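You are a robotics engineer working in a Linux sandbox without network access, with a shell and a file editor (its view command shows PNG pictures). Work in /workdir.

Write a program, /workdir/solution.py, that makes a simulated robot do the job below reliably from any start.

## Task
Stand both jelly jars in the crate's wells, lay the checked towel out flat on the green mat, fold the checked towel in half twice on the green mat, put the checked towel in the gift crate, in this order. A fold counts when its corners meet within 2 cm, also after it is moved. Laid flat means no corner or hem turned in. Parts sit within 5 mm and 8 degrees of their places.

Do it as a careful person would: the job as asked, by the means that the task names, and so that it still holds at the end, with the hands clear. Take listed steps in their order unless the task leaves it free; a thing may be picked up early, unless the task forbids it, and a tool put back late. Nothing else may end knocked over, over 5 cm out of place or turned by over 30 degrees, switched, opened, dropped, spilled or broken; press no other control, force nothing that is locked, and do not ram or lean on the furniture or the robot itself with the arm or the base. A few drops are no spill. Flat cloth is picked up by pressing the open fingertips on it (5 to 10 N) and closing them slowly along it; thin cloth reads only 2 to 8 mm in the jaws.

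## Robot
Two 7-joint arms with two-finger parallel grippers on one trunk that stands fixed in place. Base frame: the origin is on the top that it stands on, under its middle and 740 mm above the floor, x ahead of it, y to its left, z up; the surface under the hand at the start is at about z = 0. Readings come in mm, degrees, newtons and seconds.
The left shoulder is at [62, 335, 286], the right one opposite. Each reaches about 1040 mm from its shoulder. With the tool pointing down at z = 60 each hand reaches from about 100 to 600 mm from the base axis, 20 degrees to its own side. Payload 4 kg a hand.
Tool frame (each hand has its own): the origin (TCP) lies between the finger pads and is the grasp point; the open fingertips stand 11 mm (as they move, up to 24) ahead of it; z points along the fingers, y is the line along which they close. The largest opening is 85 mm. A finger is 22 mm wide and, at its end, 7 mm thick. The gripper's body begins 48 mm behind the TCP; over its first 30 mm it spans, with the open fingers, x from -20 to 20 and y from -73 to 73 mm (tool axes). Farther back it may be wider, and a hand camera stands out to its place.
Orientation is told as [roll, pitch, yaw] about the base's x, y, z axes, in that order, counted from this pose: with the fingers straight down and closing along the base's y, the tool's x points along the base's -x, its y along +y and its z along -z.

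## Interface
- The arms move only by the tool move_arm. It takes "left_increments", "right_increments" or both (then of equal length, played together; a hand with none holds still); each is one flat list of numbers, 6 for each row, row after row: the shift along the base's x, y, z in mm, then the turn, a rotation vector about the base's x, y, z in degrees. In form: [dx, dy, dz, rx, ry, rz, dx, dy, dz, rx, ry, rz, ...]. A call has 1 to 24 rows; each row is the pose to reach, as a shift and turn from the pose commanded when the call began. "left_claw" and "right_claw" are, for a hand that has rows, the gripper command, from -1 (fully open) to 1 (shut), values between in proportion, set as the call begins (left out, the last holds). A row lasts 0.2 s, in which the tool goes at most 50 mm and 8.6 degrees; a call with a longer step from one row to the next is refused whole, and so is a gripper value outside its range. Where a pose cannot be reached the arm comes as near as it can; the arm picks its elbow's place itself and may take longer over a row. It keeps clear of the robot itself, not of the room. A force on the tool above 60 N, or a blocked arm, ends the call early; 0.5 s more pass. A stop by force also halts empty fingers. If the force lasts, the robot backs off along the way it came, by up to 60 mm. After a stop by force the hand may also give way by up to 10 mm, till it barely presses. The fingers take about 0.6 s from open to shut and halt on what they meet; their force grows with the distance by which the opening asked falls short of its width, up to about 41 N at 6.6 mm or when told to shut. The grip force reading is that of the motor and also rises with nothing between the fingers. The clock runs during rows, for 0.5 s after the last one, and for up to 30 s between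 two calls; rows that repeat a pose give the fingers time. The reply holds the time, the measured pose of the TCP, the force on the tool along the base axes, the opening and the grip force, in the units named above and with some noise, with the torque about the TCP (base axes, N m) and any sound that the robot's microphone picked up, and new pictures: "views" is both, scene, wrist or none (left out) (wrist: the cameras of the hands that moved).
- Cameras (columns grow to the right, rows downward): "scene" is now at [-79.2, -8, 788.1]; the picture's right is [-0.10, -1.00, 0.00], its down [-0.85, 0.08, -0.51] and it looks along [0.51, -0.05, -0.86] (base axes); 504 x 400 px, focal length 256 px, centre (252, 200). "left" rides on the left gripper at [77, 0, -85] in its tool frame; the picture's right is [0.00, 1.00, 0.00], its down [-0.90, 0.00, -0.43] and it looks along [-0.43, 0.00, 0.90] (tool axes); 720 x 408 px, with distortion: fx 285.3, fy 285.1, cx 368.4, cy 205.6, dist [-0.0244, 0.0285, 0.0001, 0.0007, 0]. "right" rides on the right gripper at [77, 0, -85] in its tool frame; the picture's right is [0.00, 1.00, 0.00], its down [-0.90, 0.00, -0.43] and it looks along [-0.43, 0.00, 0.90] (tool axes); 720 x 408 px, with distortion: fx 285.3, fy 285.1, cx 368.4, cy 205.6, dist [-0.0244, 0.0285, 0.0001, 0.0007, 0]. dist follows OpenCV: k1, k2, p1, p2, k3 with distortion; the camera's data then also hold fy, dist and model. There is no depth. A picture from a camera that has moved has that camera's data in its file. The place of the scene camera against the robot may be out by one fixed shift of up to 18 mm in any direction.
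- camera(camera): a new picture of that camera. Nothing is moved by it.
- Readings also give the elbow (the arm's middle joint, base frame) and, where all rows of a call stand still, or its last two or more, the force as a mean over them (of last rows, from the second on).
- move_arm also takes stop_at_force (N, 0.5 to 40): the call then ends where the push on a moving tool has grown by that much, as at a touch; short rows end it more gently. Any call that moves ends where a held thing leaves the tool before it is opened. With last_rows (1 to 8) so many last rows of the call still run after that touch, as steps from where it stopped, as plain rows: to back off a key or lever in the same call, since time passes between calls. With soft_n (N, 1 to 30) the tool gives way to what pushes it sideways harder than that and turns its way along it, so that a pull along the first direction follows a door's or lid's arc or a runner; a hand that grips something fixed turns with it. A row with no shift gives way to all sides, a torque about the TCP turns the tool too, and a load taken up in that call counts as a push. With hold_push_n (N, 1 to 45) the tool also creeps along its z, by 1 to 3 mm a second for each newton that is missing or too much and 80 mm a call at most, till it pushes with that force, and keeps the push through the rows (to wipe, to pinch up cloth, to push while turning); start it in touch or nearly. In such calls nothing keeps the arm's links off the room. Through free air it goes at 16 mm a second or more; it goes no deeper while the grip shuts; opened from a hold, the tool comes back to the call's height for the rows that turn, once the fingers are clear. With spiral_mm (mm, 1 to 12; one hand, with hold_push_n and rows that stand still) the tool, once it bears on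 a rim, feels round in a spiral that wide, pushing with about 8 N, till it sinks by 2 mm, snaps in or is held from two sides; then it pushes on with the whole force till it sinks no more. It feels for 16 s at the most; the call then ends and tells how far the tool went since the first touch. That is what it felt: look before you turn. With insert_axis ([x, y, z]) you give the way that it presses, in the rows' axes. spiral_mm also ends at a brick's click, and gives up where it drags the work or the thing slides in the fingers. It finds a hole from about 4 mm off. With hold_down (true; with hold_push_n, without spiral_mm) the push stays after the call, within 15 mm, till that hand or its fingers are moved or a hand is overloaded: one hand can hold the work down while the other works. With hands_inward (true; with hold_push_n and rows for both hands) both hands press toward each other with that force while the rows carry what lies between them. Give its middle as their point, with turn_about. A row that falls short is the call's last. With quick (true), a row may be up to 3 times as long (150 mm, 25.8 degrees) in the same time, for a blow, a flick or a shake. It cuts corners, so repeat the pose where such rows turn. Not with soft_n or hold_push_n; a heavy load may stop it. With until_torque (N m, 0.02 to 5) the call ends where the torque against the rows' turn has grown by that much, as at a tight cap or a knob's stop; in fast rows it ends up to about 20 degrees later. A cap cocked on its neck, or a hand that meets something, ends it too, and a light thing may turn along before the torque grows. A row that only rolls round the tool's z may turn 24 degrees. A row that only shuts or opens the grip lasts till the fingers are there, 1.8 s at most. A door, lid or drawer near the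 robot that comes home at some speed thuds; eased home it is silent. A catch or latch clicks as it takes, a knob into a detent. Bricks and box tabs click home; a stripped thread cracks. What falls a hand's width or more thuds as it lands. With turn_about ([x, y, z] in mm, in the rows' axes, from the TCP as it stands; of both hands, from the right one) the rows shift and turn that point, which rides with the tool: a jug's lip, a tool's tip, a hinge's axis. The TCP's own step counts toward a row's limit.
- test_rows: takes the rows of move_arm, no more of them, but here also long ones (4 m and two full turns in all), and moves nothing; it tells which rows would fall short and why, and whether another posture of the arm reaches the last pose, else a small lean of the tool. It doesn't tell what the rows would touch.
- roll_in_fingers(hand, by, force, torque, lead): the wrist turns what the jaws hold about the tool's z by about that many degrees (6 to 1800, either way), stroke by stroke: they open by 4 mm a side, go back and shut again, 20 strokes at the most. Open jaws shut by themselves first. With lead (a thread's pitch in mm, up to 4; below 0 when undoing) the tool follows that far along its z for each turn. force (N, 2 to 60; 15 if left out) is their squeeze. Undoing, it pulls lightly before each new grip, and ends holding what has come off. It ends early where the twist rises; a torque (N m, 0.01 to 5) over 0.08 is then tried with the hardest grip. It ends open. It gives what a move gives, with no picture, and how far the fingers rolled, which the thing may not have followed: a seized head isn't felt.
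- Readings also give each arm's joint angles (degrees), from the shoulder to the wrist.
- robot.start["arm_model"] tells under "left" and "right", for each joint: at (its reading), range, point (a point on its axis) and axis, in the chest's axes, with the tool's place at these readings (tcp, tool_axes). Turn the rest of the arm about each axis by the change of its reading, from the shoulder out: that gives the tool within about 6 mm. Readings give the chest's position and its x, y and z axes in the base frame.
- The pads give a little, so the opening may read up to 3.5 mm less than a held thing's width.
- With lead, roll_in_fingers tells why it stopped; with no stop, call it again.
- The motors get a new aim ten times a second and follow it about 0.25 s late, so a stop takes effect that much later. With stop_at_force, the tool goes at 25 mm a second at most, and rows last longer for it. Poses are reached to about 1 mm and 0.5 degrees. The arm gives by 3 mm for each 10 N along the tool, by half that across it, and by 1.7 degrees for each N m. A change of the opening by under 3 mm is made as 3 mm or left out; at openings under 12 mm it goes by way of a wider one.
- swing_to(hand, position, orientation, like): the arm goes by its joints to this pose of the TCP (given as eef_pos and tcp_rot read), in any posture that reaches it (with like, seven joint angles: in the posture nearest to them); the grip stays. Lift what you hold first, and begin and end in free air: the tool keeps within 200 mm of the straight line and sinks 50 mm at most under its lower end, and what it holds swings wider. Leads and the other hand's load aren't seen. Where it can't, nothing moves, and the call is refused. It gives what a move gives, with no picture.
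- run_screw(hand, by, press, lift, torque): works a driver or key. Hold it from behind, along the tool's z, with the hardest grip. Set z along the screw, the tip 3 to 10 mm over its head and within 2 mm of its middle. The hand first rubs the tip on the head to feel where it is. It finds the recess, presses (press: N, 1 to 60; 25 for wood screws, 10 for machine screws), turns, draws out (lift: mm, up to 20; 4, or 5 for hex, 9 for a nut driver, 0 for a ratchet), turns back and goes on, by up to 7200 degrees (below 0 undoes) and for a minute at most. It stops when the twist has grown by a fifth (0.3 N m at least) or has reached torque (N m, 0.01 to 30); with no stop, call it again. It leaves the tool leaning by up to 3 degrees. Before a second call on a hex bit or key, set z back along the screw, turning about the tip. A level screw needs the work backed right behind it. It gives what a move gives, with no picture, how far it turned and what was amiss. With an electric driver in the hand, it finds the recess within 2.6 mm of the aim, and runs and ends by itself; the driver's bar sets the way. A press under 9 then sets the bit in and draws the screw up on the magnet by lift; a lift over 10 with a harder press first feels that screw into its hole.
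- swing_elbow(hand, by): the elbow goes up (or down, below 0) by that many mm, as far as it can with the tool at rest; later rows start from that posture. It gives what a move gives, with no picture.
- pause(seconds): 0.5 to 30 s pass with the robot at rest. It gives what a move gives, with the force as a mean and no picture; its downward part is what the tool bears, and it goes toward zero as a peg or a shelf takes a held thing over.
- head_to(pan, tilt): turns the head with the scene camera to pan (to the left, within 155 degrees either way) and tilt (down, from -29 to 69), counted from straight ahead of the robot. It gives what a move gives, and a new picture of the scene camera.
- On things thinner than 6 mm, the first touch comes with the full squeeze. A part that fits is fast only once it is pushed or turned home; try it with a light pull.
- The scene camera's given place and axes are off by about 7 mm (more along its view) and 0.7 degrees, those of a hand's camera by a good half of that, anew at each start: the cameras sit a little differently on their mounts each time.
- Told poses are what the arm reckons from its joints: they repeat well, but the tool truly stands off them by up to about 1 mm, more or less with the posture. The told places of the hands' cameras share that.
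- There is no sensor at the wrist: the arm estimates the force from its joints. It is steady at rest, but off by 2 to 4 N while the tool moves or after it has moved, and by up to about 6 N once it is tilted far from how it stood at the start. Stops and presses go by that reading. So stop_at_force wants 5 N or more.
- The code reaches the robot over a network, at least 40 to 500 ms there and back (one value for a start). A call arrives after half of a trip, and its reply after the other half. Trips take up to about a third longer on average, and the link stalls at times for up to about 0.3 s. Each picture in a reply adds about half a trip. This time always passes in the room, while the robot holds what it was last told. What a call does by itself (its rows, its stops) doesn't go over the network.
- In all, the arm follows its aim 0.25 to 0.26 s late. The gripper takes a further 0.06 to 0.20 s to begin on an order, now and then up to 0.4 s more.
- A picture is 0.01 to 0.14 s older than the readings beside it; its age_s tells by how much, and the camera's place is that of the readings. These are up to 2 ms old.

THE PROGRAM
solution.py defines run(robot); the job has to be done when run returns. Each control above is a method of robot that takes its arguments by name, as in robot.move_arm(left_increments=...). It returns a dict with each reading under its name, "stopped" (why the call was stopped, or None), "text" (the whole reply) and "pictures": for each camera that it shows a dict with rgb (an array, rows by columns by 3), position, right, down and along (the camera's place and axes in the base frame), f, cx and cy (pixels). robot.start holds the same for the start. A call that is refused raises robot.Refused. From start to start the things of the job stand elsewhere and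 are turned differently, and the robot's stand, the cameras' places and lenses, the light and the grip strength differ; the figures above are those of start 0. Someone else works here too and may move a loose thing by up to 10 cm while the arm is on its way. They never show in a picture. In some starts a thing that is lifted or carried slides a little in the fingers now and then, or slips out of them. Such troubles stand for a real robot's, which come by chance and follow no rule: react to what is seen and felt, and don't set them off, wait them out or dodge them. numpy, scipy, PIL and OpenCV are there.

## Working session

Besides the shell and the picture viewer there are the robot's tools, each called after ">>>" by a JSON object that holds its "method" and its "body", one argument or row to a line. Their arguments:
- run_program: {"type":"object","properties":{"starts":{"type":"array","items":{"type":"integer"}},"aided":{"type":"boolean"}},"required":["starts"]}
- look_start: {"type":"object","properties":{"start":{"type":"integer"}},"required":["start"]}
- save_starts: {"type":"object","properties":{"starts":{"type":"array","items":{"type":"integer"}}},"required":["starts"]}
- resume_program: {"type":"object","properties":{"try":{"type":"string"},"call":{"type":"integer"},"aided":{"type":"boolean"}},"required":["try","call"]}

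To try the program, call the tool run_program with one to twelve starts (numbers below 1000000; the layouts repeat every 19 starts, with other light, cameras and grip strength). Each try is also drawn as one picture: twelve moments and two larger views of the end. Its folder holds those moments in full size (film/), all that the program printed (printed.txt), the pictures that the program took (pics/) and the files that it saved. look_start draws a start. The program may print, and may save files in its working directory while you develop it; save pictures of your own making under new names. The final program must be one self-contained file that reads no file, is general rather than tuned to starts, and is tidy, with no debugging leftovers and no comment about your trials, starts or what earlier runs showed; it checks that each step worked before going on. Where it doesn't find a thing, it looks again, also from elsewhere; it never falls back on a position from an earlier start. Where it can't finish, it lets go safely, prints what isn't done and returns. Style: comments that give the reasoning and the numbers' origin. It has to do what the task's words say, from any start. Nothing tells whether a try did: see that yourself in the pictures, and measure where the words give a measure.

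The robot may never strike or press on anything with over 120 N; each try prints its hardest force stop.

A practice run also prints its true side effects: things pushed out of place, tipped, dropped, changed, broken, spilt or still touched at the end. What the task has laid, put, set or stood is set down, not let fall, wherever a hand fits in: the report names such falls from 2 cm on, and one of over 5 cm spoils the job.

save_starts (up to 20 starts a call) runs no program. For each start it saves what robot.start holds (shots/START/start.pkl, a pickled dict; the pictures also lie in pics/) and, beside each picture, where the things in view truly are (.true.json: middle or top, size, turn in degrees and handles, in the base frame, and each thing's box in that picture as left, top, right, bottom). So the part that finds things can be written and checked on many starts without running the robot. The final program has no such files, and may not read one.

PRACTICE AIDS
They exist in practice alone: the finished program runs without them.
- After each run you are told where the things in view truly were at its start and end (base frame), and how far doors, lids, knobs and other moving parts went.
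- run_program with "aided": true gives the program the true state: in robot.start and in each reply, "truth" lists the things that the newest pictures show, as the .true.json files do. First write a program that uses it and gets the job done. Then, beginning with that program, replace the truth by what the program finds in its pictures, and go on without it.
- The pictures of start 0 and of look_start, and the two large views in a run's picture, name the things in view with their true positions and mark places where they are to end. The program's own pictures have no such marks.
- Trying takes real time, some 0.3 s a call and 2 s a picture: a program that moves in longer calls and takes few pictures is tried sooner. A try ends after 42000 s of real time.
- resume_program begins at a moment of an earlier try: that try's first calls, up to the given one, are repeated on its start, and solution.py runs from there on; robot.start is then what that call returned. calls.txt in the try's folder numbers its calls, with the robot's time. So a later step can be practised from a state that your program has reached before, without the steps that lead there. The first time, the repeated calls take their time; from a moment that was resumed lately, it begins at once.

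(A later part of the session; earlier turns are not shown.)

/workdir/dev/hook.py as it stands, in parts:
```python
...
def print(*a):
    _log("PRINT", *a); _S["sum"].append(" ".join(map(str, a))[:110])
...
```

>>> {"method": "run_program", "body": {
  "starts": [323,325,326,328,329,330,332,334,335,337,338,340]
}}

```text
start 323: the program ran to its end; ended at 1575 s after 626 calls; force stops 0; side effects: none; picture: runs/103_start323/film.png
truly, at the start (base frame, mm): cactus jelly jar middle [569.0, 264.0, 41.0], turned -40.0 degrees; cactus jelly jar middle [442.0, 357.0, 41.0], turned 64.0 degrees; checked towel middle [578.0, -309.0, 25.0], its own corners [[684.0, -408.0, 25.0], [593.0, -399.0, 1.0], [488.0, -209.0, 1.0], [617.0, -369.0, 46.0]], 19% lying open; green mat top [285.0, -220.0, 2.0], turned 90.0 degrees; gift crate top [269.0, 185.0, 5.0], turned 90.0 degrees; gift crate middle [303.0, 185.0, 20.0], turned 90.0 degrees
truly, at the end (base frame, mm): cactus jelly jar middle [440.0, 118.0, 46.0], turned -33.0 degrees; cactus jelly jar middle [439.0, 251.0, 46.0], turned 56.0 degrees; checked towel middle [254.0, 183.0, 8.0], its own corners [[150.0, 238.0, 12.0], [140.0, 232.0, 12.0], [146.0, 246.0, 11.0], [150.0, 247.0, 10.0]], 27% lying open; green mat top [285.0, -220.0, 2.0], turned 90.0 degrees; gift crate top [269.0, 185.0, 5.0], turned 90.0 degrees; gift crate middle [303.0, 185.0, 20.0], turned 90.0 degrees
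Both jars stand in their wells.
The towel lies flat on the mat.
It is folded twice.
Beginning the towel again: the square's corners are 21 mm apart
Trying the towel again: the left hand fell short
The towel lies flat on the mat.
Beginning the towel again: the first fold is not even
The towel lies flat on the mat.
Beginning the towel again: the first fold is not even
Trying the towel again: the towel slipped from the fingers
Letting go here: stopped in row 6 (right hand): the held thing left the tool; the commanded pose is now the measured one
The towel lies flat on the mat.
It is folded twice.
It lies in the crate.

start 325: the program ran to its end; ended at 476 s after 184 calls; force stops 0; side effects: none; picture: runs/103_start325/film.png
truly, at the start (base frame, mm): cactus jelly jar middle [558.0, 366.0, 41.0], turned 148.0 degrees; cactus jelly jar middle [370.0, 410.0, 41.0], turned -112.0 degrees; checked towel middle [608.0, -293.0, 25.0], its own corners [[690.0, -415.0, 14.0], [601.0, -389.0, 12.0], [572.0, -209.0, 4.0], [649.0, -346.0, 46.0]], 19% lying open; green mat top [285.0, -220.0, 2.0], turned 90.0 degrees; gift crate top [269.0, 185.0, 5.0], turned 90.0 degrees; gift crate middle [303.0, 185.0, 20.0], turned 90.0 degrees
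truly, at the end (base frame, mm): cactus jelly jar middle [440.0, 118.0, 46.0], turned 144.0 degrees; cactus jelly jar middle [440.0, 253.0, 46.0], turned -126.0 degrees; checked towel middle [270.0, 188.0, 8.0], its own corners [[161.0, 250.0, 11.0], [168.0, 253.0, 12.0], [174.0, 267.0, 6.0], [166.0, 257.0, 10.0]], 27% lying open; green mat top [285.0, -220.0, 2.0], turned 90.0 degrees; gift crate top [269.0, 185.0, 5.0], turned 90.0 degrees; gift crate middle [303.0, 185.0, 20.0], turned 90.0 degrees
Both jars stand in their wells.
The towel lies flat on the mat.
It is folded twice.
It lies in the crate.

start 326: the program ran to its end; ended at 605 s after 203 calls; force stops 0; side effects: none; picture: runs/103_start326/film.png
truly, at the start (base frame, mm): cactus jelly jar middle [414.0, 348.0, 41.0], turned -21.0 degrees; cactus jelly jar middle [305.0, 411.0, 41.0], turned -103.0 degrees; checked towel middle [564.0, -214.0, 24.0], its own corners [[678.0, -309.0, 15.0], [581.0, -306.0, 11.0], [468.0, -123.0, 3.0], [620.0, -260.0, 58.0]], 20% lying open; green mat top [285.0, -220.0, 2.0], turned 90.0 degrees; gift crate top [269.0, 185.0, 5.0], turned 90.0 degrees; gift crate middle [303.0, 185.0, 20.0], turned 90.0 degrees
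truly, at the end (base frame, mm): cactus jelly jar middle [439.0, 119.0, 46.0], turned -23.0 degrees; cactus jelly jar middle [440.0, 252.0, 46.0], turned -123.0 degrees; checked towel middle [265.0, 188.0, 8.0], its own corners [[163.0, 258.0, 6.0], [157.0, 253.0, 8.0], [159.0, 255.0, 8.0], [167.0, 253.0, 12.0]], 26% lying open; green mat top [285.0, -220.0, 2.0], turned 90.0 degrees; gift crate top [269.0, 185.0, 5.0], turned 90.0 degrees; gift crate middle [303.0, 185.0, 20.0], turned 90.0 degrees
Trying a jar again: stopped in row 4 (left hand): the held thing left the tool; the commanded pose is now the measured one
Both jars stand in their wells.
The towel lies flat on the mat.
It is folded twice.
It lies in the crate.

start 328: the program ran to its end; ended at 515 s after 198 calls; force stops 0; side effects: none; picture: runs/103_start328/film.png
truly, at the start (base frame, mm): cactus jelly jar middle [276.0, 435.0, 41.0], turned -103.0 degrees; cactus jelly jar middle [405.0, 373.0, 41.0], turned 177.0 degrees; checked towel middle [578.0, -328.0, 23.0], its own corners [[662.0, -442.0, 20.0], [566.0, -426.0, 1.0], [465.0, -234.0, 9.0], [634.0, -407.0, 37.0]], 21% lying open; green mat top [285.0, -220.0, 2.0], turned 90.0 degrees; gift crate top [269.0, 185.0, 5.0], turned 90.0 degrees; gift crate middle [303.0, 185.0, 20.0], turned 90.0 degrees
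truly, at the end (base frame, mm): cactus jelly jar middle [439.0, 251.0, 46.0], turned -128.0 degrees; cactus jelly jar middle [440.0, 119.0, 46.0], turned 171.0 degrees; checked towel middle [271.0, 189.0, 9.0], its own corners [[173.0, 264.0, 6.0], [169.0, 257.0, 10.0], [165.0, 261.0, 12.0], [171.0, 257.0, 14.0]], 27% lying open; green mat top [285.0, -220.0, 2.0], turned 90.0 degrees; gift crate top [269.0, 185.0, 5.0], turned 90.0 degrees; gift crate middle [303.0, 185.0, 20.0], turned 90.0 degrees
Both jars stand in their wells.
The towel lies flat on the mat.
It is folded twice.
It lies in the crate.

start 329: the program ran to its end; ended at 553 s after 203 calls; force stops 0; side effects: none; picture: runs/103_start329/film.png
truly, at the start (base frame, mm): cactus jelly jar middle [602.0, 305.0, 41.0], turned 139.0 degrees; cactus jelly jar middle [216.0, 349.0, 41.0], turned 72.0 degrees; checked towel middle [526.0, -273.0, 22.0], its own corners [[584.0, -413.0, 12.0], [505.0, -369.0, 3.0], [470.0, -180.0, 3.0], [581.0, -290.0, 43.0]], 22% lying open; green mat top [285.0, -220.0, 2.0], turned 90.0 degrees; gift crate top [269.0, 185.0, 5.0], turned 90.0 degrees; gift crate middle [303.0, 185.0, 20.0], turned 90.0 degrees
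truly, at the end (base frame, mm): cactus jelly jar middle [441.0, 117.0, 46.0], turned 142.0 degrees; cactus jelly jar middle [441.0, 251.0, 46.0], turned 65.0 degrees; checked towel middle [268.0, 186.0, 8.0], its own corners [[159.0, 247.0, 11.0], [168.0, 248.0, 14.0], [169.0, 258.0, 6.0], [161.0, 252.0, 6.0]], 27% lying open; green mat top [285.0, -220.0, 2.0], turned 90.0 degrees; gift crate top [269.0, 185.0, 5.0], turned 90.0 degrees; gift crate middle [303.0, 185.0, 20.0], turned 90.0 degrees
Both jars stand in their wells.
The towel lies flat on the mat.
It is folded twice.
It lies in the crate.

start 330: the program ran to its end; ended at 854 s after 345 calls; force stops 0; side effects: none; picture: runs/103_start330/film.png
truly, at the start (base frame, mm): cactus jelly jar middle [473.0, 343.0, 41.0], turned 130.0 degrees; cactus jelly jar middle [281.0, 343.0, 41.0], turned -121.0 degrees; checked towel middle [612.0, -312.0, 19.0], its own corners [[735.0, -411.0, 16.0], [636.0, -414.0, 5.0], [522.0, -248.0, 1.0], [665.0, -242.0, 24.0]], 22% lying open; green mat top [285.0, -270.0, 2.0], turned 90.0 degrees; gift crate top [269.0, 135.0, 5.0], turned 90.0 degrees; gift crate middle [303.0, 135.0, 20.0], turned 90.0 degrees
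truly, at the end (base frame, mm): cactus jelly jar middle [439.0, 69.0, 46.0], turned 126.0 degrees; cactus jelly jar middle [438.0, 202.0, 46.0], turned -124.0 degrees; checked towel middle [263.0, 135.0, 9.0], its own corners [[156.0, 197.0, 15.0], [161.0, 193.0, 21.0], [161.0, 207.0, 6.0], [157.0, 199.0, 9.0]], 27% lying open; green mat top [285.0, -270.0, 2.0], turned 90.0 degrees; gift crate top [269.0, 135.0, 5.0], turned 90.0 degrees; gift crate middle [303.0, 135.0, 20.0], turned 90.0 degrees
Both jars stand in their wells.
The towel lies flat on the mat.
It is folded twice.
Beginning the towel again: the square's corners are 18 mm apart
The towel lies flat on the mat.
It is folded twice.
It lies in the crate.

start 332: the program ran to its end; ended at 728 s after 298 calls; force stops 0; side effects: none; picture: runs/103_start332/film.png
truly, at the start (base frame, mm): cactus jelly jar middle [477.0, 364.0, 41.0], turned 172.0 degrees; cactus jelly jar middle [312.0, 368.0, 41.0], turned -85.0 degrees; checked towel middle [553.0, -285.0, 24.0], its own corners [[637.0, -416.0, 14.0], [543.0, -401.0, 1.0], [441.0, -173.0, 3.0], [610.0, -253.0, 54.0]], 23% lying open; green mat top [285.0, -220.0, 2.0], turned 90.0 degrees; gift crate top [269.0, 185.0, 5.0], turned 90.0 degrees; gift crate middle [303.0, 185.0, 20.0], turned 90.0 degrees
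truly, at the end (base frame, mm): cactus jelly jar middle [440.0, 118.0, 46.0], turned 168.0 degrees; cactus jelly jar middle [440.0, 252.0, 46.0], turned -93.0 degrees; checked towel middle [243.0, 202.0, 9.0], its own corners [[149.0, 271.0, 12.0], [149.0, 259.0, 14.0], [139.0, 275.0, 11.0], [136.0, 268.0, 21.0]], 26% lying open; green mat top [285.0, -220.0, 2.0], turned 90.0 degrees; gift crate top [269.0, 185.0, 5.0], turned 90.0 degrees; gift crate middle [303.0, 185.0, 20.0], turned 90.0 degrees
Both jars stand in their wells.
Trying the towel again: the towel slipped from the fingers
Trying the towel again: the towel slipped from the fingers
The towel lies flat on the mat.
It is folded twice.
It lies in the crate.

start 334: the program ran to its end; ended at 897 s after 369 calls; force stops 0; side effects: none; picture: runs/103_start334/film.png
truly, at the start (base frame, mm): cactus jelly jar middle [503.0, 233.0, 41.0], turned 82.0 degrees; cactus jelly jar middle [267.0, 314.0, 41.0], turned -141.0 degrees; checked towel middle [531.0, -277.0, 20.0], its own corners [[663.0, -339.0, 12.0], [572.0, -373.0, 1.0], [395.0, -270.0, 3.0], [617.0, -300.0, 25.0]], 23% lying open; green mat top [235.0, -270.0, 2.0], turned 90.0 degrees; gift crate top [219.0, 135.0, 5.0], turned 90.0 degrees; gift crate middle [253.0, 135.0, 20.0], turned 90.0 degrees
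truly, at the end (base frame, mm): cactus jelly jar middle [389.0, 69.0, 46.0], turned 95.0 degrees; cactus jelly jar middle [388.0, 203.0, 46.0], turned -136.0 degrees; checked towel middle [219.0, 143.0, 9.0], its own corners [[124.0, 222.0, 9.0], [119.0, 214.0, 13.0], [118.0, 215.0, 15.0], [121.0, 211.0, 16.0]], 26% lying open; green mat top [235.0, -270.0, 2.0], turned 90.0 degrees; gift crate top [219.0, 135.0, 5.0], turned 90.0 degrees; gift crate middle [253.0, 135.0, 20.0], turned 90.0 degrees
Both jars stand in their wells.
Trying the towel again: the towel slipped from the fingers
Trying the towel again: the towel slipped from the fingers
The towel lies flat on the mat.
It is folded twice.
It lies in the crate.

start 335: the program ran to its end; ended at 556 s after 205 calls; force stops 0; side effects: none; picture: runs/103_start335/film.png
truly, at the start (base frame, mm): cactus jelly jar middle [502.0, 411.0, 41.0], turned 110.0 degrees; cactus jelly jar middle [402.0, 355.0, 41.0], turned 73.0 degrees; checked towel middle [536.0, -251.0, 18.0], its own corners [[594.0, -391.0, 25.0], [531.0, -359.0, 6.0], [516.0, -159.0, 1.0], [619.0, -147.0, 1.0]], 24% lying open; green mat top [285.0, -220.0, 2.0], turned 90.0 degrees; gift crate top [269.0, 185.0, 5.0], turned 90.0 degrees; gift crate middle [303.0, 185.0, 20.0], turned 90.0 degrees
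truly, at the end (base frame, mm): cactus jelly jar middle [440.0, 252.0, 46.0], turned 100.0 degrees; cactus jelly jar middle [440.0, 118.0, 46.0], turned 70.0 degrees; checked towel middle [268.0, 185.0, 9.0], its own corners [[163.0, 253.0, 11.0], [161.0, 257.0, 10.0], [161.0, 244.0, 7.0], [165.0, 247.0, 6.0]], 27% lying open; green mat top [285.0, -220.0, 2.0], turned 90.0 degrees; gift crate top [269.0, 185.0, 5.0], turned 90.0 degrees; gift crate middle [303.0, 185.0, 20.0], turned 90.0 degrees
Both jars stand in their wells.
The towel lies flat on the mat.
It is folded twice.
It lies in the crate.

start 337: the program ran to its end; ended at 571 s after 201 calls; force stops 0; side effects: none; picture: runs/103_start337/film.png
truly, at the start (base frame, mm): cactus jelly jar middle [352.0, 363.0, 41.0], turned 134.0 degrees; cactus jelly jar middle [241.0, 369.0, 41.0], turned 99.0 degrees; checked towel middle [567.0, -307.0, 21.0], its own corners [[688.0, -391.0, 6.0], [610.0, -407.0, 1.0], [472.0, -226.0, 1.0], [613.0, -372.0, 38.0]], 21% lying open; green mat top [235.0, -270.0, 2.0], turned 90.0 degrees; gift crate top [219.0, 135.0, 5.0], turned 90.0 degrees; gift crate middle [253.0, 135.0, 20.0], turned 90.0 degrees
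truly, at the end (base frame, mm): cactus jelly jar middle [389.0, 67.0, 46.0], turned 171.0 degrees; cactus jelly jar middle [390.0, 202.0, 46.0], turned 87.0 degrees; checked towel middle [212.0, 142.0, 8.0], its own corners [[105.0, 211.0, 10.0], [114.0, 210.0, 13.0], [114.0, 218.0, 6.0], [109.0, 214.0, 9.0]], 27% lying open; green mat top [235.0, -270.0, 2.0], turned 90.0 degrees; gift crate top [219.0, 135.0, 5.0], turned 90.0 degrees; gift crate middle [253.0, 135.0, 20.0], turned 90.0 degrees
Both jars stand in their wells.
The towel lies flat on the mat.
It is folded twice.
It lies in the crate.

start 338: the program ran to its end; ended at 1540 s after 638 calls; force stops 0; side effects: none; picture: runs/103_start338/film.png
truly, at the start (base frame, mm): cactus jelly jar middle [379.0, 381.0, 41.0], turned -154.0 degrees; cactus jelly jar middle [271.0, 374.0, 41.0], turned -66.0 degrees; checked towel middle [562.0, -203.0, 24.0], its own corners [[684.0, -287.0, 26.0], [595.0, -287.0, 11.0], [426.0, -150.0, 3.0], [649.0, -240.0, 39.0]], 21% lying open; green mat top [285.0, -220.0, 2.0], turned 90.0 degrees; gift crate top [269.0, 185.0, 5.0], turned 90.0 degrees; gift crate middle [303.0, 185.0, 20.0], turned 90.0 degrees
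truly, at the end (base frame, mm): cactus jelly jar middle [440.0, 119.0, 46.0], turned -168.0 degrees; cactus jelly jar middle [439.0, 252.0, 46.0], turned -79.0 degrees; checked towel middle [274.0, 190.0, 9.0], its own corners [[175.0, 268.0, 7.0], [173.0, 258.0, 17.0], [165.0, 250.0, 13.0], [175.0, 253.0, 14.0]], 27% lying open; green mat top [285.0, -220.0, 2.0], turned 90.0 degrees; gift crate top [269.0, 185.0, 5.0], turned 90.0 degrees; gift crate middle [303.0, 185.0, 20.0], turned 90.0 degrees
Both jars stand in their wells.
The towel lies flat on the mat.
It is folded twice.
Beginning the towel again: the square is out of shape
The towel lies flat on the mat.
It is folded twice.
Beginning the towel again: the square's layers have slid apart
The towel lies flat on the mat.
Beginning the towel again: stopped in row 2 (right hand): the held thing left the tool; the commanded pose is now the measured one
The towel lies flat on the mat.
It is folded twice.
It lies in the crate.

start 340: the program ran to its end; ended at 989 s after 371 calls; force stops 0; side effects: none; picture: runs/103_start340/film.png
truly, at the start (base frame, mm): cactus jelly jar middle [263.0, 369.0, 41.0], turned -79.0 degrees; cactus jelly jar middle [402.0, 385.0, 41.0], turned -6.0 degrees; checked towel middle [578.0, -288.0, 21.0], its own corners [[674.0, -366.0, 1.0], [570.0, -378.0, 17.0], [488.0, -241.0, 48.0], [652.0, -345.0, 38.0]], 24% lying open; green mat top [285.0, -220.0, 2.0], turned 90.0 degrees; gift crate top [269.0, 185.0, 5.0], turned 90.0 degrees; gift crate middle [303.0, 185.0, 20.0], turned 90.0 degrees
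truly, at the end (base frame, mm): cactus jelly jar middle [441.0, 253.0, 46.0], turned -90.0 degrees; cactus jelly jar middle [440.0, 118.0, 46.0], turned -15.0 degrees; checked towel middle [267.0, 187.0, 9.0], its own corners [[160.0, 254.0, 8.0], [165.0, 252.0, 6.0], [165.0, 252.0, 15.0], [159.0, 256.0, 10.0]], 26% lying open; green mat top [285.0, -220.0, 2.0], turned 90.0 degrees; gift crate top [269.0, 185.0, 5.0], turned 90.0 degrees; gift crate middle [303.0, 185.0, 20.0], turned 90.0 degrees
Trying a jar again: stopped in row 3 (left hand): the held thing left the tool; the commanded pose is now the measured one
Both jars stand in their wells.
The towel lies flat on the mat.
It is folded twice.
Beginning the towel again: the square is out of shape
Trying the towel again: the fingers shut on nothing
The towel lies flat on the mat.
It is folded twice.
It lies in the crate.
```

```bash
cd /workdir; cp solution.py dev/clean_103.py; md5sum solution.py runs/103_start323/solution.py; python3 - <<'E'
import numpy as np
C={323:[[150,238,12],[140,232,12],[146,246,11],[150,247,10]],325:[[161,250,11],[168,253,12],[174,267,6],[166,257,10]],326:[[163,258,6],[157,253,8],[159,255,8],[167,253,12]],
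328:[[173,264,6],[169,257,10],[165,261,12],[171,257,14]],329:[[159,247,11],[168,248,14],[169,258,6],[161,252,6]],330:[[156,197,15],[161,193,21],[161,207,6],[157,199,9]],
332:[[149,271,12],[149,259,14],[139,275,11],[136,268,21]],334:[[124,222,9],[119,214,13],[118,215,15],[121,211,16]],335:[[163,253,11],[161,257,10],[161,244,7],[165,247,6]],
337:[[105,211,10],[114,210,13],[114,218,6],[109,214,9]],338:[[175,268,7],[173,258,17],[165,250,13],[175,253,14]],340:[[160,254,8],[165,252,6],[165,252,15],[159,256,10]]}
for k,c in C.items():
    c=np.array(c,float); d=np.linalg.norm(c[:,None]-c,axis=-1); e=np.linalg.norm(c[:,None,:2]-c[:,:2],axis=-1)
    print(k,'max3d %.1f max2d %.1f'%(d.max(),e.max()),np.unravel_index(d.argmax(),d.shape),'3d 01 %.1f 12 %.1f 23 %.1f 03 %.1f 02 %.1f 13 %.1f'%(d[0,1],d[1,2],d[2,3],d[0,3],d[0,2],d[1,3]))
E
cat src/65_fold.py
```

```text
839295ecb17d9bb2a4901e5e49563920  solution.py
839295ecb17d9bb2a4901e5e49563920  runs/103_start323/solution.py
323 max3d 18.1 max2d 18.0 (np.int64(1), np.int64(3)) 3d 01 11.7 12 15.3 23 4.2 03 9.2 02 9.0 13 18.1
325 max3d 22.0 max2d 21.4 (np.int64(0), np.int64(2)) 3d 01 7.7 12 16.4 23 13.4 03 8.7 02 22.0 13 4.9
326 max3d 10.8 max2d 10.0 (np.int64(1), np.int64(3)) 3d 01 8.1 12 2.8 23 9.2 03 8.8 02 5.4 13 10.8
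328 max3d 10.8 max2d 8.5 (np.int64(0), np.int64(3)) 3d 01 9.0 12 6.0 23 7.5 03 10.8 02 10.4 13 4.5
329 max3d 15.7 max2d 14.9 (np.int64(0), np.int64(2)) 3d 01 9.5 12 12.8 23 10.0 03 7.3 02 15.7 13 11.4
330 max3d 20.5 max2d 14.0 (np.int64(1), np.int64(2)) 3d 01 8.8 12 20.5 23 9.4 03 6.4 02 14.4 13 14.0
332 max3d 19.1 max2d 18.9 (np.int64(1), np.int64(2)) 3d 01 12.2 12 19.1 23 12.6 03 16.1 02 10.8 13 17.3
334 max3d 13.4 max2d 11.4 (np.int64(0), np.int64(3)) 3d 01 10.2 12 2.4 23 5.1 03 13.4 02 11.0 13 4.7
335 max3d 13.3 max2d 13.0 (np.int64(1), np.int64(2)) 3d 01 4.6 12 13.3 23 5.1 03 8.1 02 10.0 13 11.5
337 max3d 12.1 max2d 11.4 (np.int64(0), np.int64(2)) 3d 01 9.5 12 10.6 23 7.1 03 5.1 02 12.1 13 7.5
338 max3d 21.4 max2d 20.6 (np.int64(0), np.int64(2)) 3d 01 14.3 12 12.0 23 10.5 03 16.6 02 21.4 13 6.2
340 max3d 9.0 max2d 7.2 (np.int64(1), np.int64(2)) 3d 01 5.7 12 9.0 23 8.8 03 3.0 02 8.8 13 8.2
# ---------------------------------------------------------------- folding and stowing

def carried(poses, middle, turn, z):
    """The hands' poses, moved to a new middle and turned as one rigid pair."""
    start, pivot = middle_of(poses), np.r_[0, 0, turn]
    return {hand: hand_pose(middle + placed(pivot, pose[:2] - start), z, pose[3] + turn, placed(pivot, pose[4:]))
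            for hand, pose in poses.items()}


def middle_of(poses):
    return np.mean([pose[:2] for pose in poses.values()], 0)


def joined(*stations):
    """Paths through stations, each of which gives a pose or a path for each hand."""
    return {hand: [pose for station in stations for pose in np.reshape(station[hand], (-1, 6))]
            for hand in stations[0]}


def level_pair(points, z, yaws):
    poses = {hand: level_pose(hand, point, z, yaws[hand]) for hand, point in points.items()}
    if any(pose is None for pose in poses.values()):
        raise Setback("the towel is out of reach")
    return poses


def laying_down(ends, way, drop):
    """Stations that lay cloth, hanging by `drop`, down along `way`. As it lands the hands go
    on almost level by 50 mm, which turns the ends of both layers back and leaves no tuck."""
    legs = ((drop + 50, drop + 8), (drop + 27, drop - 22), (drop - 15, drop - 47), (22, 20), (0, 0))
    return [{hand: shifted(pose, -back * way, pose[2] + up) for hand, pose in ends.items()} for back, up in legs]


def jaw_pose(xy, z, yaw, lean, opening):
    """The pose of a hand, leaning along the line in which it closes, that has its lower
    fingertip at this place. The fingers swing on links, so they shorten as they open."""
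    cos, sin = heading(np.linalg.norm(lean))
    shorter = 12 * (opening / OPEN) ** 2.6
    return hand_pose(xy - (shorter * sin + opening / 2 * cos) * unit(lean),
                     z - shorter * cos + opening / 2 * sin, yaw, lean)


def scoop_pose(xy, z, inward, opening):
    """The right hand, leaning out over the table's edge, with its lower fingertip at this place."""
    return jaw_pose(xy, z, bearing(inward) - 270, -SCOOP_LEAN * inward, opening)


def scooping(rim, along):
    return [scoop_pose(rim - out * along, z, along, SCOOP_OPENING) for out, z in SCOOP]


class Folder:
    """Folds the flat towel to a strip, then to a square, and lays that in the crate."""

    def __init__(self, cloth, towel):
        self.cloth, self.bench, self.arms = cloth, cloth.bench, cloth.arms
        self.towel = towel
        self.strip = np.array([STRIP[0] - 15, self.bench.edge - OVERHANG + TOWEL_LONG / 2])
        self.first_stripes = [towel.first_stripes(corner) for corner in range(4)]
        self.covered, self.lifted = [], False

    def check_reach(self, poses, *stations):
        if not self.arms.can_follow(joined(self.arms.over(poses), *stations)):
            raise Setback("the arms cannot follow the fold")

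    def follow(self, stations, step):
        self.arms.move(joined(*stations), step=step)
        if not self.cloth.holds(stations[0]):
            raise Setback("the towel slipped from the fingers")

    def release(self, way):
        """Open, with room on the side to which the held cloth falls back, and rise."""
        arms = self.arms
        arms.move({hand: [shifted(arms.pose(hand), 8 * way)] for hand in HANDS}, dict.fromkeys(HANDS, 36), rest=1)
        arms.move({hand: [shifted(arms.pose(hand), z=TRAVEL)] for hand in HANDS}, step=25)

    def look_on_mat(self, middle, size, z):
        frame = middle + (size / 2 + 28) * [(-1, -1), (-1, 1), (1, -1), (1, 1)]
        return self.bench.look_at_towel(placed(self.bench.mat, frame), z)

    def check_strip(self):
        """The outline shows the outermost of the corners that meet, and the checks show the one on top."""
        size = STRIP_SIZE - (0, OVERHANG)
        strip = self.towel = self.look_on_mat(self.strip, size, 6.0)
        self.covered = [strip.quad()[FAR_LEFT], strip.top_corner(FAR_LEFT, self.first_stripes[FAR_LEFT])]
        if max(strip.misfit(size)) > 13 or dist(*self.covered) > 11:
            raise Setback("the first fold is not even")

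    def look_at_square(self, middle, overhang):
        square = self.look_on_mat(middle, SQUARE_SIZE, 10.0)
        if max(square.misfit(SQUARE_SIZE - (0, overhang))) > 24:
            raise Setback("the square is out of shape")
        return square

    def look_at_stowed(self):
        """A crease that has been held stays puckered, so only the overall size is asked for."""
        square = self.bench.look_in_bay()
        if square.area > 0.78 * SQUARE_SIZE.prod():
            size = np.sort(cv2.minAreaRect(np.float32(square.line))[1])
            if np.abs(size - SQUARE_SIZE).max() < 30 and dist(square.line, square.quad()[NEAR_LEFT]).min() < 24:
                return square
        raise Setback("the square does not lie flat in the crate")

    def even_out(self, look, close, short=0, covered=(), in_crate=False):
        """Look at the square, and stroke its top layer till that one's corner is `close` to
        the others: the outermost, and any that were seen before they were `covered`."""
        corner, floor = (NEAR_LEFT, CRATE_FLOOR) if in_crate else (FAR_LEFT, MAT.height)
        lower = None
        for height in (*STROKE_HEIGHTS, None):
            square = self.towel = look()
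            outer, ways = square.corner_frame(corner)
            # What the top layer lacks goes half into the square's length.
            short = max(short, 2 * (np.ptp(square.line @ ways[0]) - SQUARE_SIZE[1]))
            top = square.top_corner(corner, self.first_stripes[NEAR_RIGHT], short)
            # A stroke may draw the second layer out too. The mat keeps the
            # lowest ones where they were first seen, but on wood they slide along.
            if lower is None or in_crate:
                lower = [outer + (2, 2) @ ways, *covered]
            off = np.mean(lower, 0) - top
            if in_crate and abs(off @ ways[1]) > 13:
                # Sideways the two upper layers slide as one, and a stroke would only hide the second.
                raise Setback("the square's layers have slid apart")
            if height is None or np.linalg.norm(off) < close:
                break
            self.stroke(top + (30, 45) @ ways, floor + height, off, -ways[0])
            short = (top - outer) @ ways[0] / 2
        corners = np.array([top, outer, *lower])
        apart = dist(corners[:, None], corners).max()
        if apart > CORNERS_MEET:
            raise Setback(f"the square's corners are {apart:.0f} mm apart")

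    def stroke(self, spot, z, by, outward):
        """Shut fingertips that only just bear on the square draw its top layer alone along."""
        arms = self.arms
        pose = level_pair({"right": spot}, z, {"right": wrapped(bearing(outward) + 90, -130)})["right"]
        pose = touching(pose, z - MAT.height)
        arms.move(arms.over({"right": shifted(pose, z=40), "left": self.bench.aside()}), {"right": 0})
        arms.move({"right": [pose]}, step=12, rest=1)
        arms.move({"right": [shifted(pose, by)]}, step=6)
        arms.move({"right": [shifted(pose, by, 60)]}, step=25)

    def fold_lengthwise(self):
        """Lifted by the middles of its short hems, the towel hangs with its halves
        face to face, and it is laid down so with the crease towards the robot."""
        arms, mat, towel = self.arms, self.bench.mat, self.towel
        self.feel_edge()
        near_right, far_right, far_left, near_left = towel.quad()
        points = {"left": towel.halfway(far_left, near_left, 25), "right": towel.halfway(near_right, far_right, 25)}
        # The half that ends on top has the longer way round the crease.
        points = {hand: point + 3 * heading(mat[2]) for hand, point in points.items()}
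        across = bearing(points["left"] - points["right"])
        poses = level_pair(points, 0, {"left": across, "right": across - 360})
        half = dist(*points.values()) / 2
        drop, back = TOWEL_SHORT / 2 - 25, -heading(mat[2])
        spots = {hand: (19 - TOWEL_SHORT / 4, SIDE[hand] * half) for hand in HANDS}
        ends, drawn = (level_pair({hand: placed(mat, middle + spots[hand]) for hand in HANDS}, 14,
                                  {"left": mat[2] + 90, "right": mat[2] - 270}) for middle in (STRIP, self.strip))
        start, *down = laying_down(ends, back, drop)
        up = [{hand: shifted(pose, z=start[hand][2]) for hand, pose in poses.items()}, start]
        self.check_reach(poses, *up, *down, drawn)
        arms.move(arms.over({hand: shifted(pose, z=60) for hand, pose in poses.items()}), dict.fromkeys(HANDS, 51))
        arms.move({hand: [touching(pose, 6)] for hand, pose in poses.items()}, step=35)
        arms.press(HANDS, PRESS + 1)
        arms.move(dict.fromkeys(HANDS, []), dict.fromkeys(HANDS, 0), rest=4, hold_push_n=PRESS + 1)
        self.follow([{hand: shifted(arms.pose(hand), z=28) for hand in HANDS}], 15)
        self.follow(up, 30)
        self.follow(down, 24)
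        arms.move(dict.fromkeys(HANDS, []), rest=3)
        self.follow([drawn], 10)
        self.release(back)
        self.check_strip()

    def feel_edge(self):
        """Touch the table's side with the fingertip that is later to rise close by it."""
        arms, bench = self.arms, self.bench
        inward = heading(bench.mat[2] + 90)
        rim = placed(bench.mat, (self.strip[0], bench.edge))
        above, outside, touch, inside = (scoop_pose(rim - out * inward, z, inward, SCOOP_OPENING)
                                         for out, z in ((25, 20), (10, -7), (0, -7), (-12, -7)))
        arms.move(arms.over({"right": above}), {"right": SCOOP_OPENING})
        arms.move({"right": [outside]}, step=15)
        if arms.move({"right": [inside]}, step=2, stop_at_force=6):
            raise Setback("the table's edge is not where it was seen")
        arms.move({"right": []}, rest=1)
        bench.edge += (arms.pose("right") - touch)[:2] @ inward
        arms.move({"right": [outside, above]})
        self.strip[1] = bench.edge - OVERHANG + TOWEL_LONG / 2

    def rim_beyond(self, point, along):
        """Where a line across the mat meets the table's edge."""
        mat = self.bench.mat
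        return crossing((point, along), (placed(mat, (0, self.bench.edge)), heading(mat[2])))

    def scoop(self, rim, along):
        """Bring one finger up under the cloth that stands out over the table's edge, and shut the other on it."""
        arms = self.arms
        way = scooping(rim, along)
        arms.move(arms.over({"right": way[0]}), {"right": SCOOP_OPENING})
        arms.move({"right": way[1:3]}, step=12, rest=1)
        arms.move({"right": way[3:]}, step=6, rest=1)
        out, z = SCOOP[-1]
        # The fingers act sooner than the arm, so only small steps keep the lower one in its place.
        for opening in np.linspace(SCOOP_OPENING, 0, 6)[1:]:
            arms.move({"right": [scoop_pose(rim - out * along, z, along, opening)]}, {"right": opening},
                      rest=1 + 2 * (opening == 0))

    def overhang(self, rim, along):
        """The drooping end of the strip does not show its length, but the checks on the table do."""
        back = left_of(along)
        _, depths = self.towel.stripes(rim - 56 * back, np.array([along, back]))
        return (self.first_stripes[NEAR_RIGHT][0] - depths[0] - 8) % PERIOD + 8

    def fold_across(self):
        """The right hand takes the overhanging end by its faces and turns that half over like a page."""
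        arms = self.arms
        near_right, far_right, far_left, near_left = self.towel.quad()
        end = (far_left + near_left) / 2
        along = unit(end - (near_right + far_right) / 2)
        rim = self.rim_beyond(end, along)
        overhang = self.overhang(rim, along)
        scoop = scooping(rim, along)
        start, bite = rim - SCOOP[-1][0] * along, overhang - SCOOP[-1][0]
        # Let go, the held end straightens by 5 mm and falls 6 mm towards the first crease.
        end = end - (bite + 5) * along - 6 * left_of(along)
        middle, half, yaw = (start + end) / 2, (end - start) / 2, scoop[0][3]
        page = [hand_pose(middle + part * half, 15 + up * np.linalg.norm(half), yaw, lean * along)
                for part, up, lean in PAGE_TURN]
        arms.move(arms.over({"left": self.bench.aside()}))
        self.check_reach({"right": scoop[0]}, {"right": scoop + page})
        self.scoop(rim, along)
        self.follow([{"right": page[:4]}], 25)
        self.follow([{"right": page[4:]}], 20)
        last = page[-1]
        arms.move({"right": [jaw_pose(last[:2], last[2], yaw, last[4:], 24)]}, {"right": 24}, rest=2)
        away = jaw_pose(last[:2] + (bite + 12) * along, last[2], yaw, last[4:], 24)
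        arms.move({"right": [away]}, step=10)
        arms.move({"right": [shifted(away, z=TRAVEL)]})
        self.even_out(lambda: self.look_at_square(self.strip + (0, TOWEL_LONG / 4), 0), 10, covered=self.covered)

    def nip(self, pose, inward):
        """Shut the fingers round the square's last crease. A pinch from above takes the top layer
        alone; a finger that comes along the mat from outside pushes up all four. The inner
        finger stays where it is, and the hand tilts to keep the outer one lower by the cloth's 4 mm."""
        arms = self.arms

        def astride(opening, z):
            tilt = min(np.degrees(4 / (opening + 7)), 8)
            return hand_pose(pose[:2] - opening / 2 * inward, z, pose[3], pose[4:] - tilt * inward)

        wide = NIP + 6
        arms.move(arms.over({"right": astride(wide, 70)}), {"right": wide})
        arms.move({"right": [touching(astride(wide, 0), 8)]}, step=35)
        arms.press(["right"], PRESS - 1)
        for opening, rest in ((wide / 2, 1), (0, 3)):
            arms.move({"right": [astride(opening, arms.pose("right")[2])]}, {"right": opening},
                      rest=rest, hold_push_n=PRESS - 1)

    def draw_to_edge(self):
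        """Draw the square by its last crease until that stands out over the table's edge.
        The nip lets the lower layers lag by up to 30 mm, so the left camera watches their end."""
        bench, arms, square = self.bench, self.arms, self.towel
        near, far, *hem = square.quad()
        inward, along = left_of(unit(far - near)), heading(bench.mat[2] + 90)
        apex = square.inside_edge((near + far) / 2, inward, 0)
        length = dist(apex, square.inside_edge(np.mean(hem, 0), -inward, 0))
        rim = self.rim_beyond(apex, along)
        pose = level_pair({"right": apex + NIP * inward}, 0, {"right": bearing(inward) - 270})["right"]
        end = hand_pose(rim + (NIP - SQUARE_OVERHANG) * along, 12, bearing(along) - 270)
        wanted = rim + (length - SQUARE_OVERHANG) * along
        self.check_reach({"right": pose}, {"right": [end]})
        self.nip(pose, inward)
        self.follow([{"right": [shifted(arms.pose("right"), z=12), end]}], 16)
        arms.move(arms.over({"left": camera_pose(wanted + 80 * along, 300, bearing(along), 35)}),
                  {"left": OPEN}, rest=1, views="wrist")
        seen = bench.towel_in(bench.view("left"), wanted, 8.0)
        if seen.area == 0:
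            raise Setback("the square has not come along")
        lag = (seen.inside_edge(wanted, -along, 0) - wanted) @ along
        end = shifted(end, -lag * along)
        self.follow([{"right": [end]}], 10)
        arms.move({"right": [shifted(end, -14 * along)]}, {"right": 36}, rest=2)
        arms.move(arms.over({"left": bench.parked("left"), "right": shifted(arms.pose("right"), z=TRAVEL)}))
        middle = local_to(bench.mat, wanted - SQUARE_SIZE[1] / 2 * along)
        self.even_out(lambda: self.look_at_square(middle, SQUARE_OVERHANG), 6, lag + 8)

    def stow(self):
        """The square is lifted by its last crease, in which all layers lie nested, and laid along the bay."""
        bench, arms = self.bench, self.arms
        along = heading(bench.mat[2] + 90)
        rim = self.rim_beyond(self.towel.quad()[[NEAR_RIGHT, FAR_RIGHT]].mean(0), along)
        bench.look_at_crate()
        bench.park()
        arms.move(arms.over({"left": bench.aside()}))
        ahead = heading(bench.crate[2])
        scoop = scooping(rim, along)
        up = [hand_pose(rim + on * along, z, scoop[0][3], lean * along) for on, z, lean in PEEL]
        down = [hand_pose(placed(bench.crate, (x, 0)), z, bench.crate[2] - 90, lean * ahead) for x, z, lean in INTO_BAY]
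        self.check_reach({"right": scoop[0]}, {"right": scoop + up + down})
        self.scoop(rim, along)
        self.lifted = True
        self.follow([{"right": up}], 20)
        self.follow([{"right": down[:3]}], 22)
        self.follow([{"right": down[3:7]}], 16)
        self.follow([{"right": down[7:]}], 12)
        arms.move({"right": [shifted(arms.pose("right"), 8 * ahead)]}, {"right": 30}, rest=2)
        arms.move({"right": [shifted(arms.pose("right"), z=TRAVEL)]}, step=25)
        self.even_out(self.look_at_stowed, 8, in_crate=True)
```

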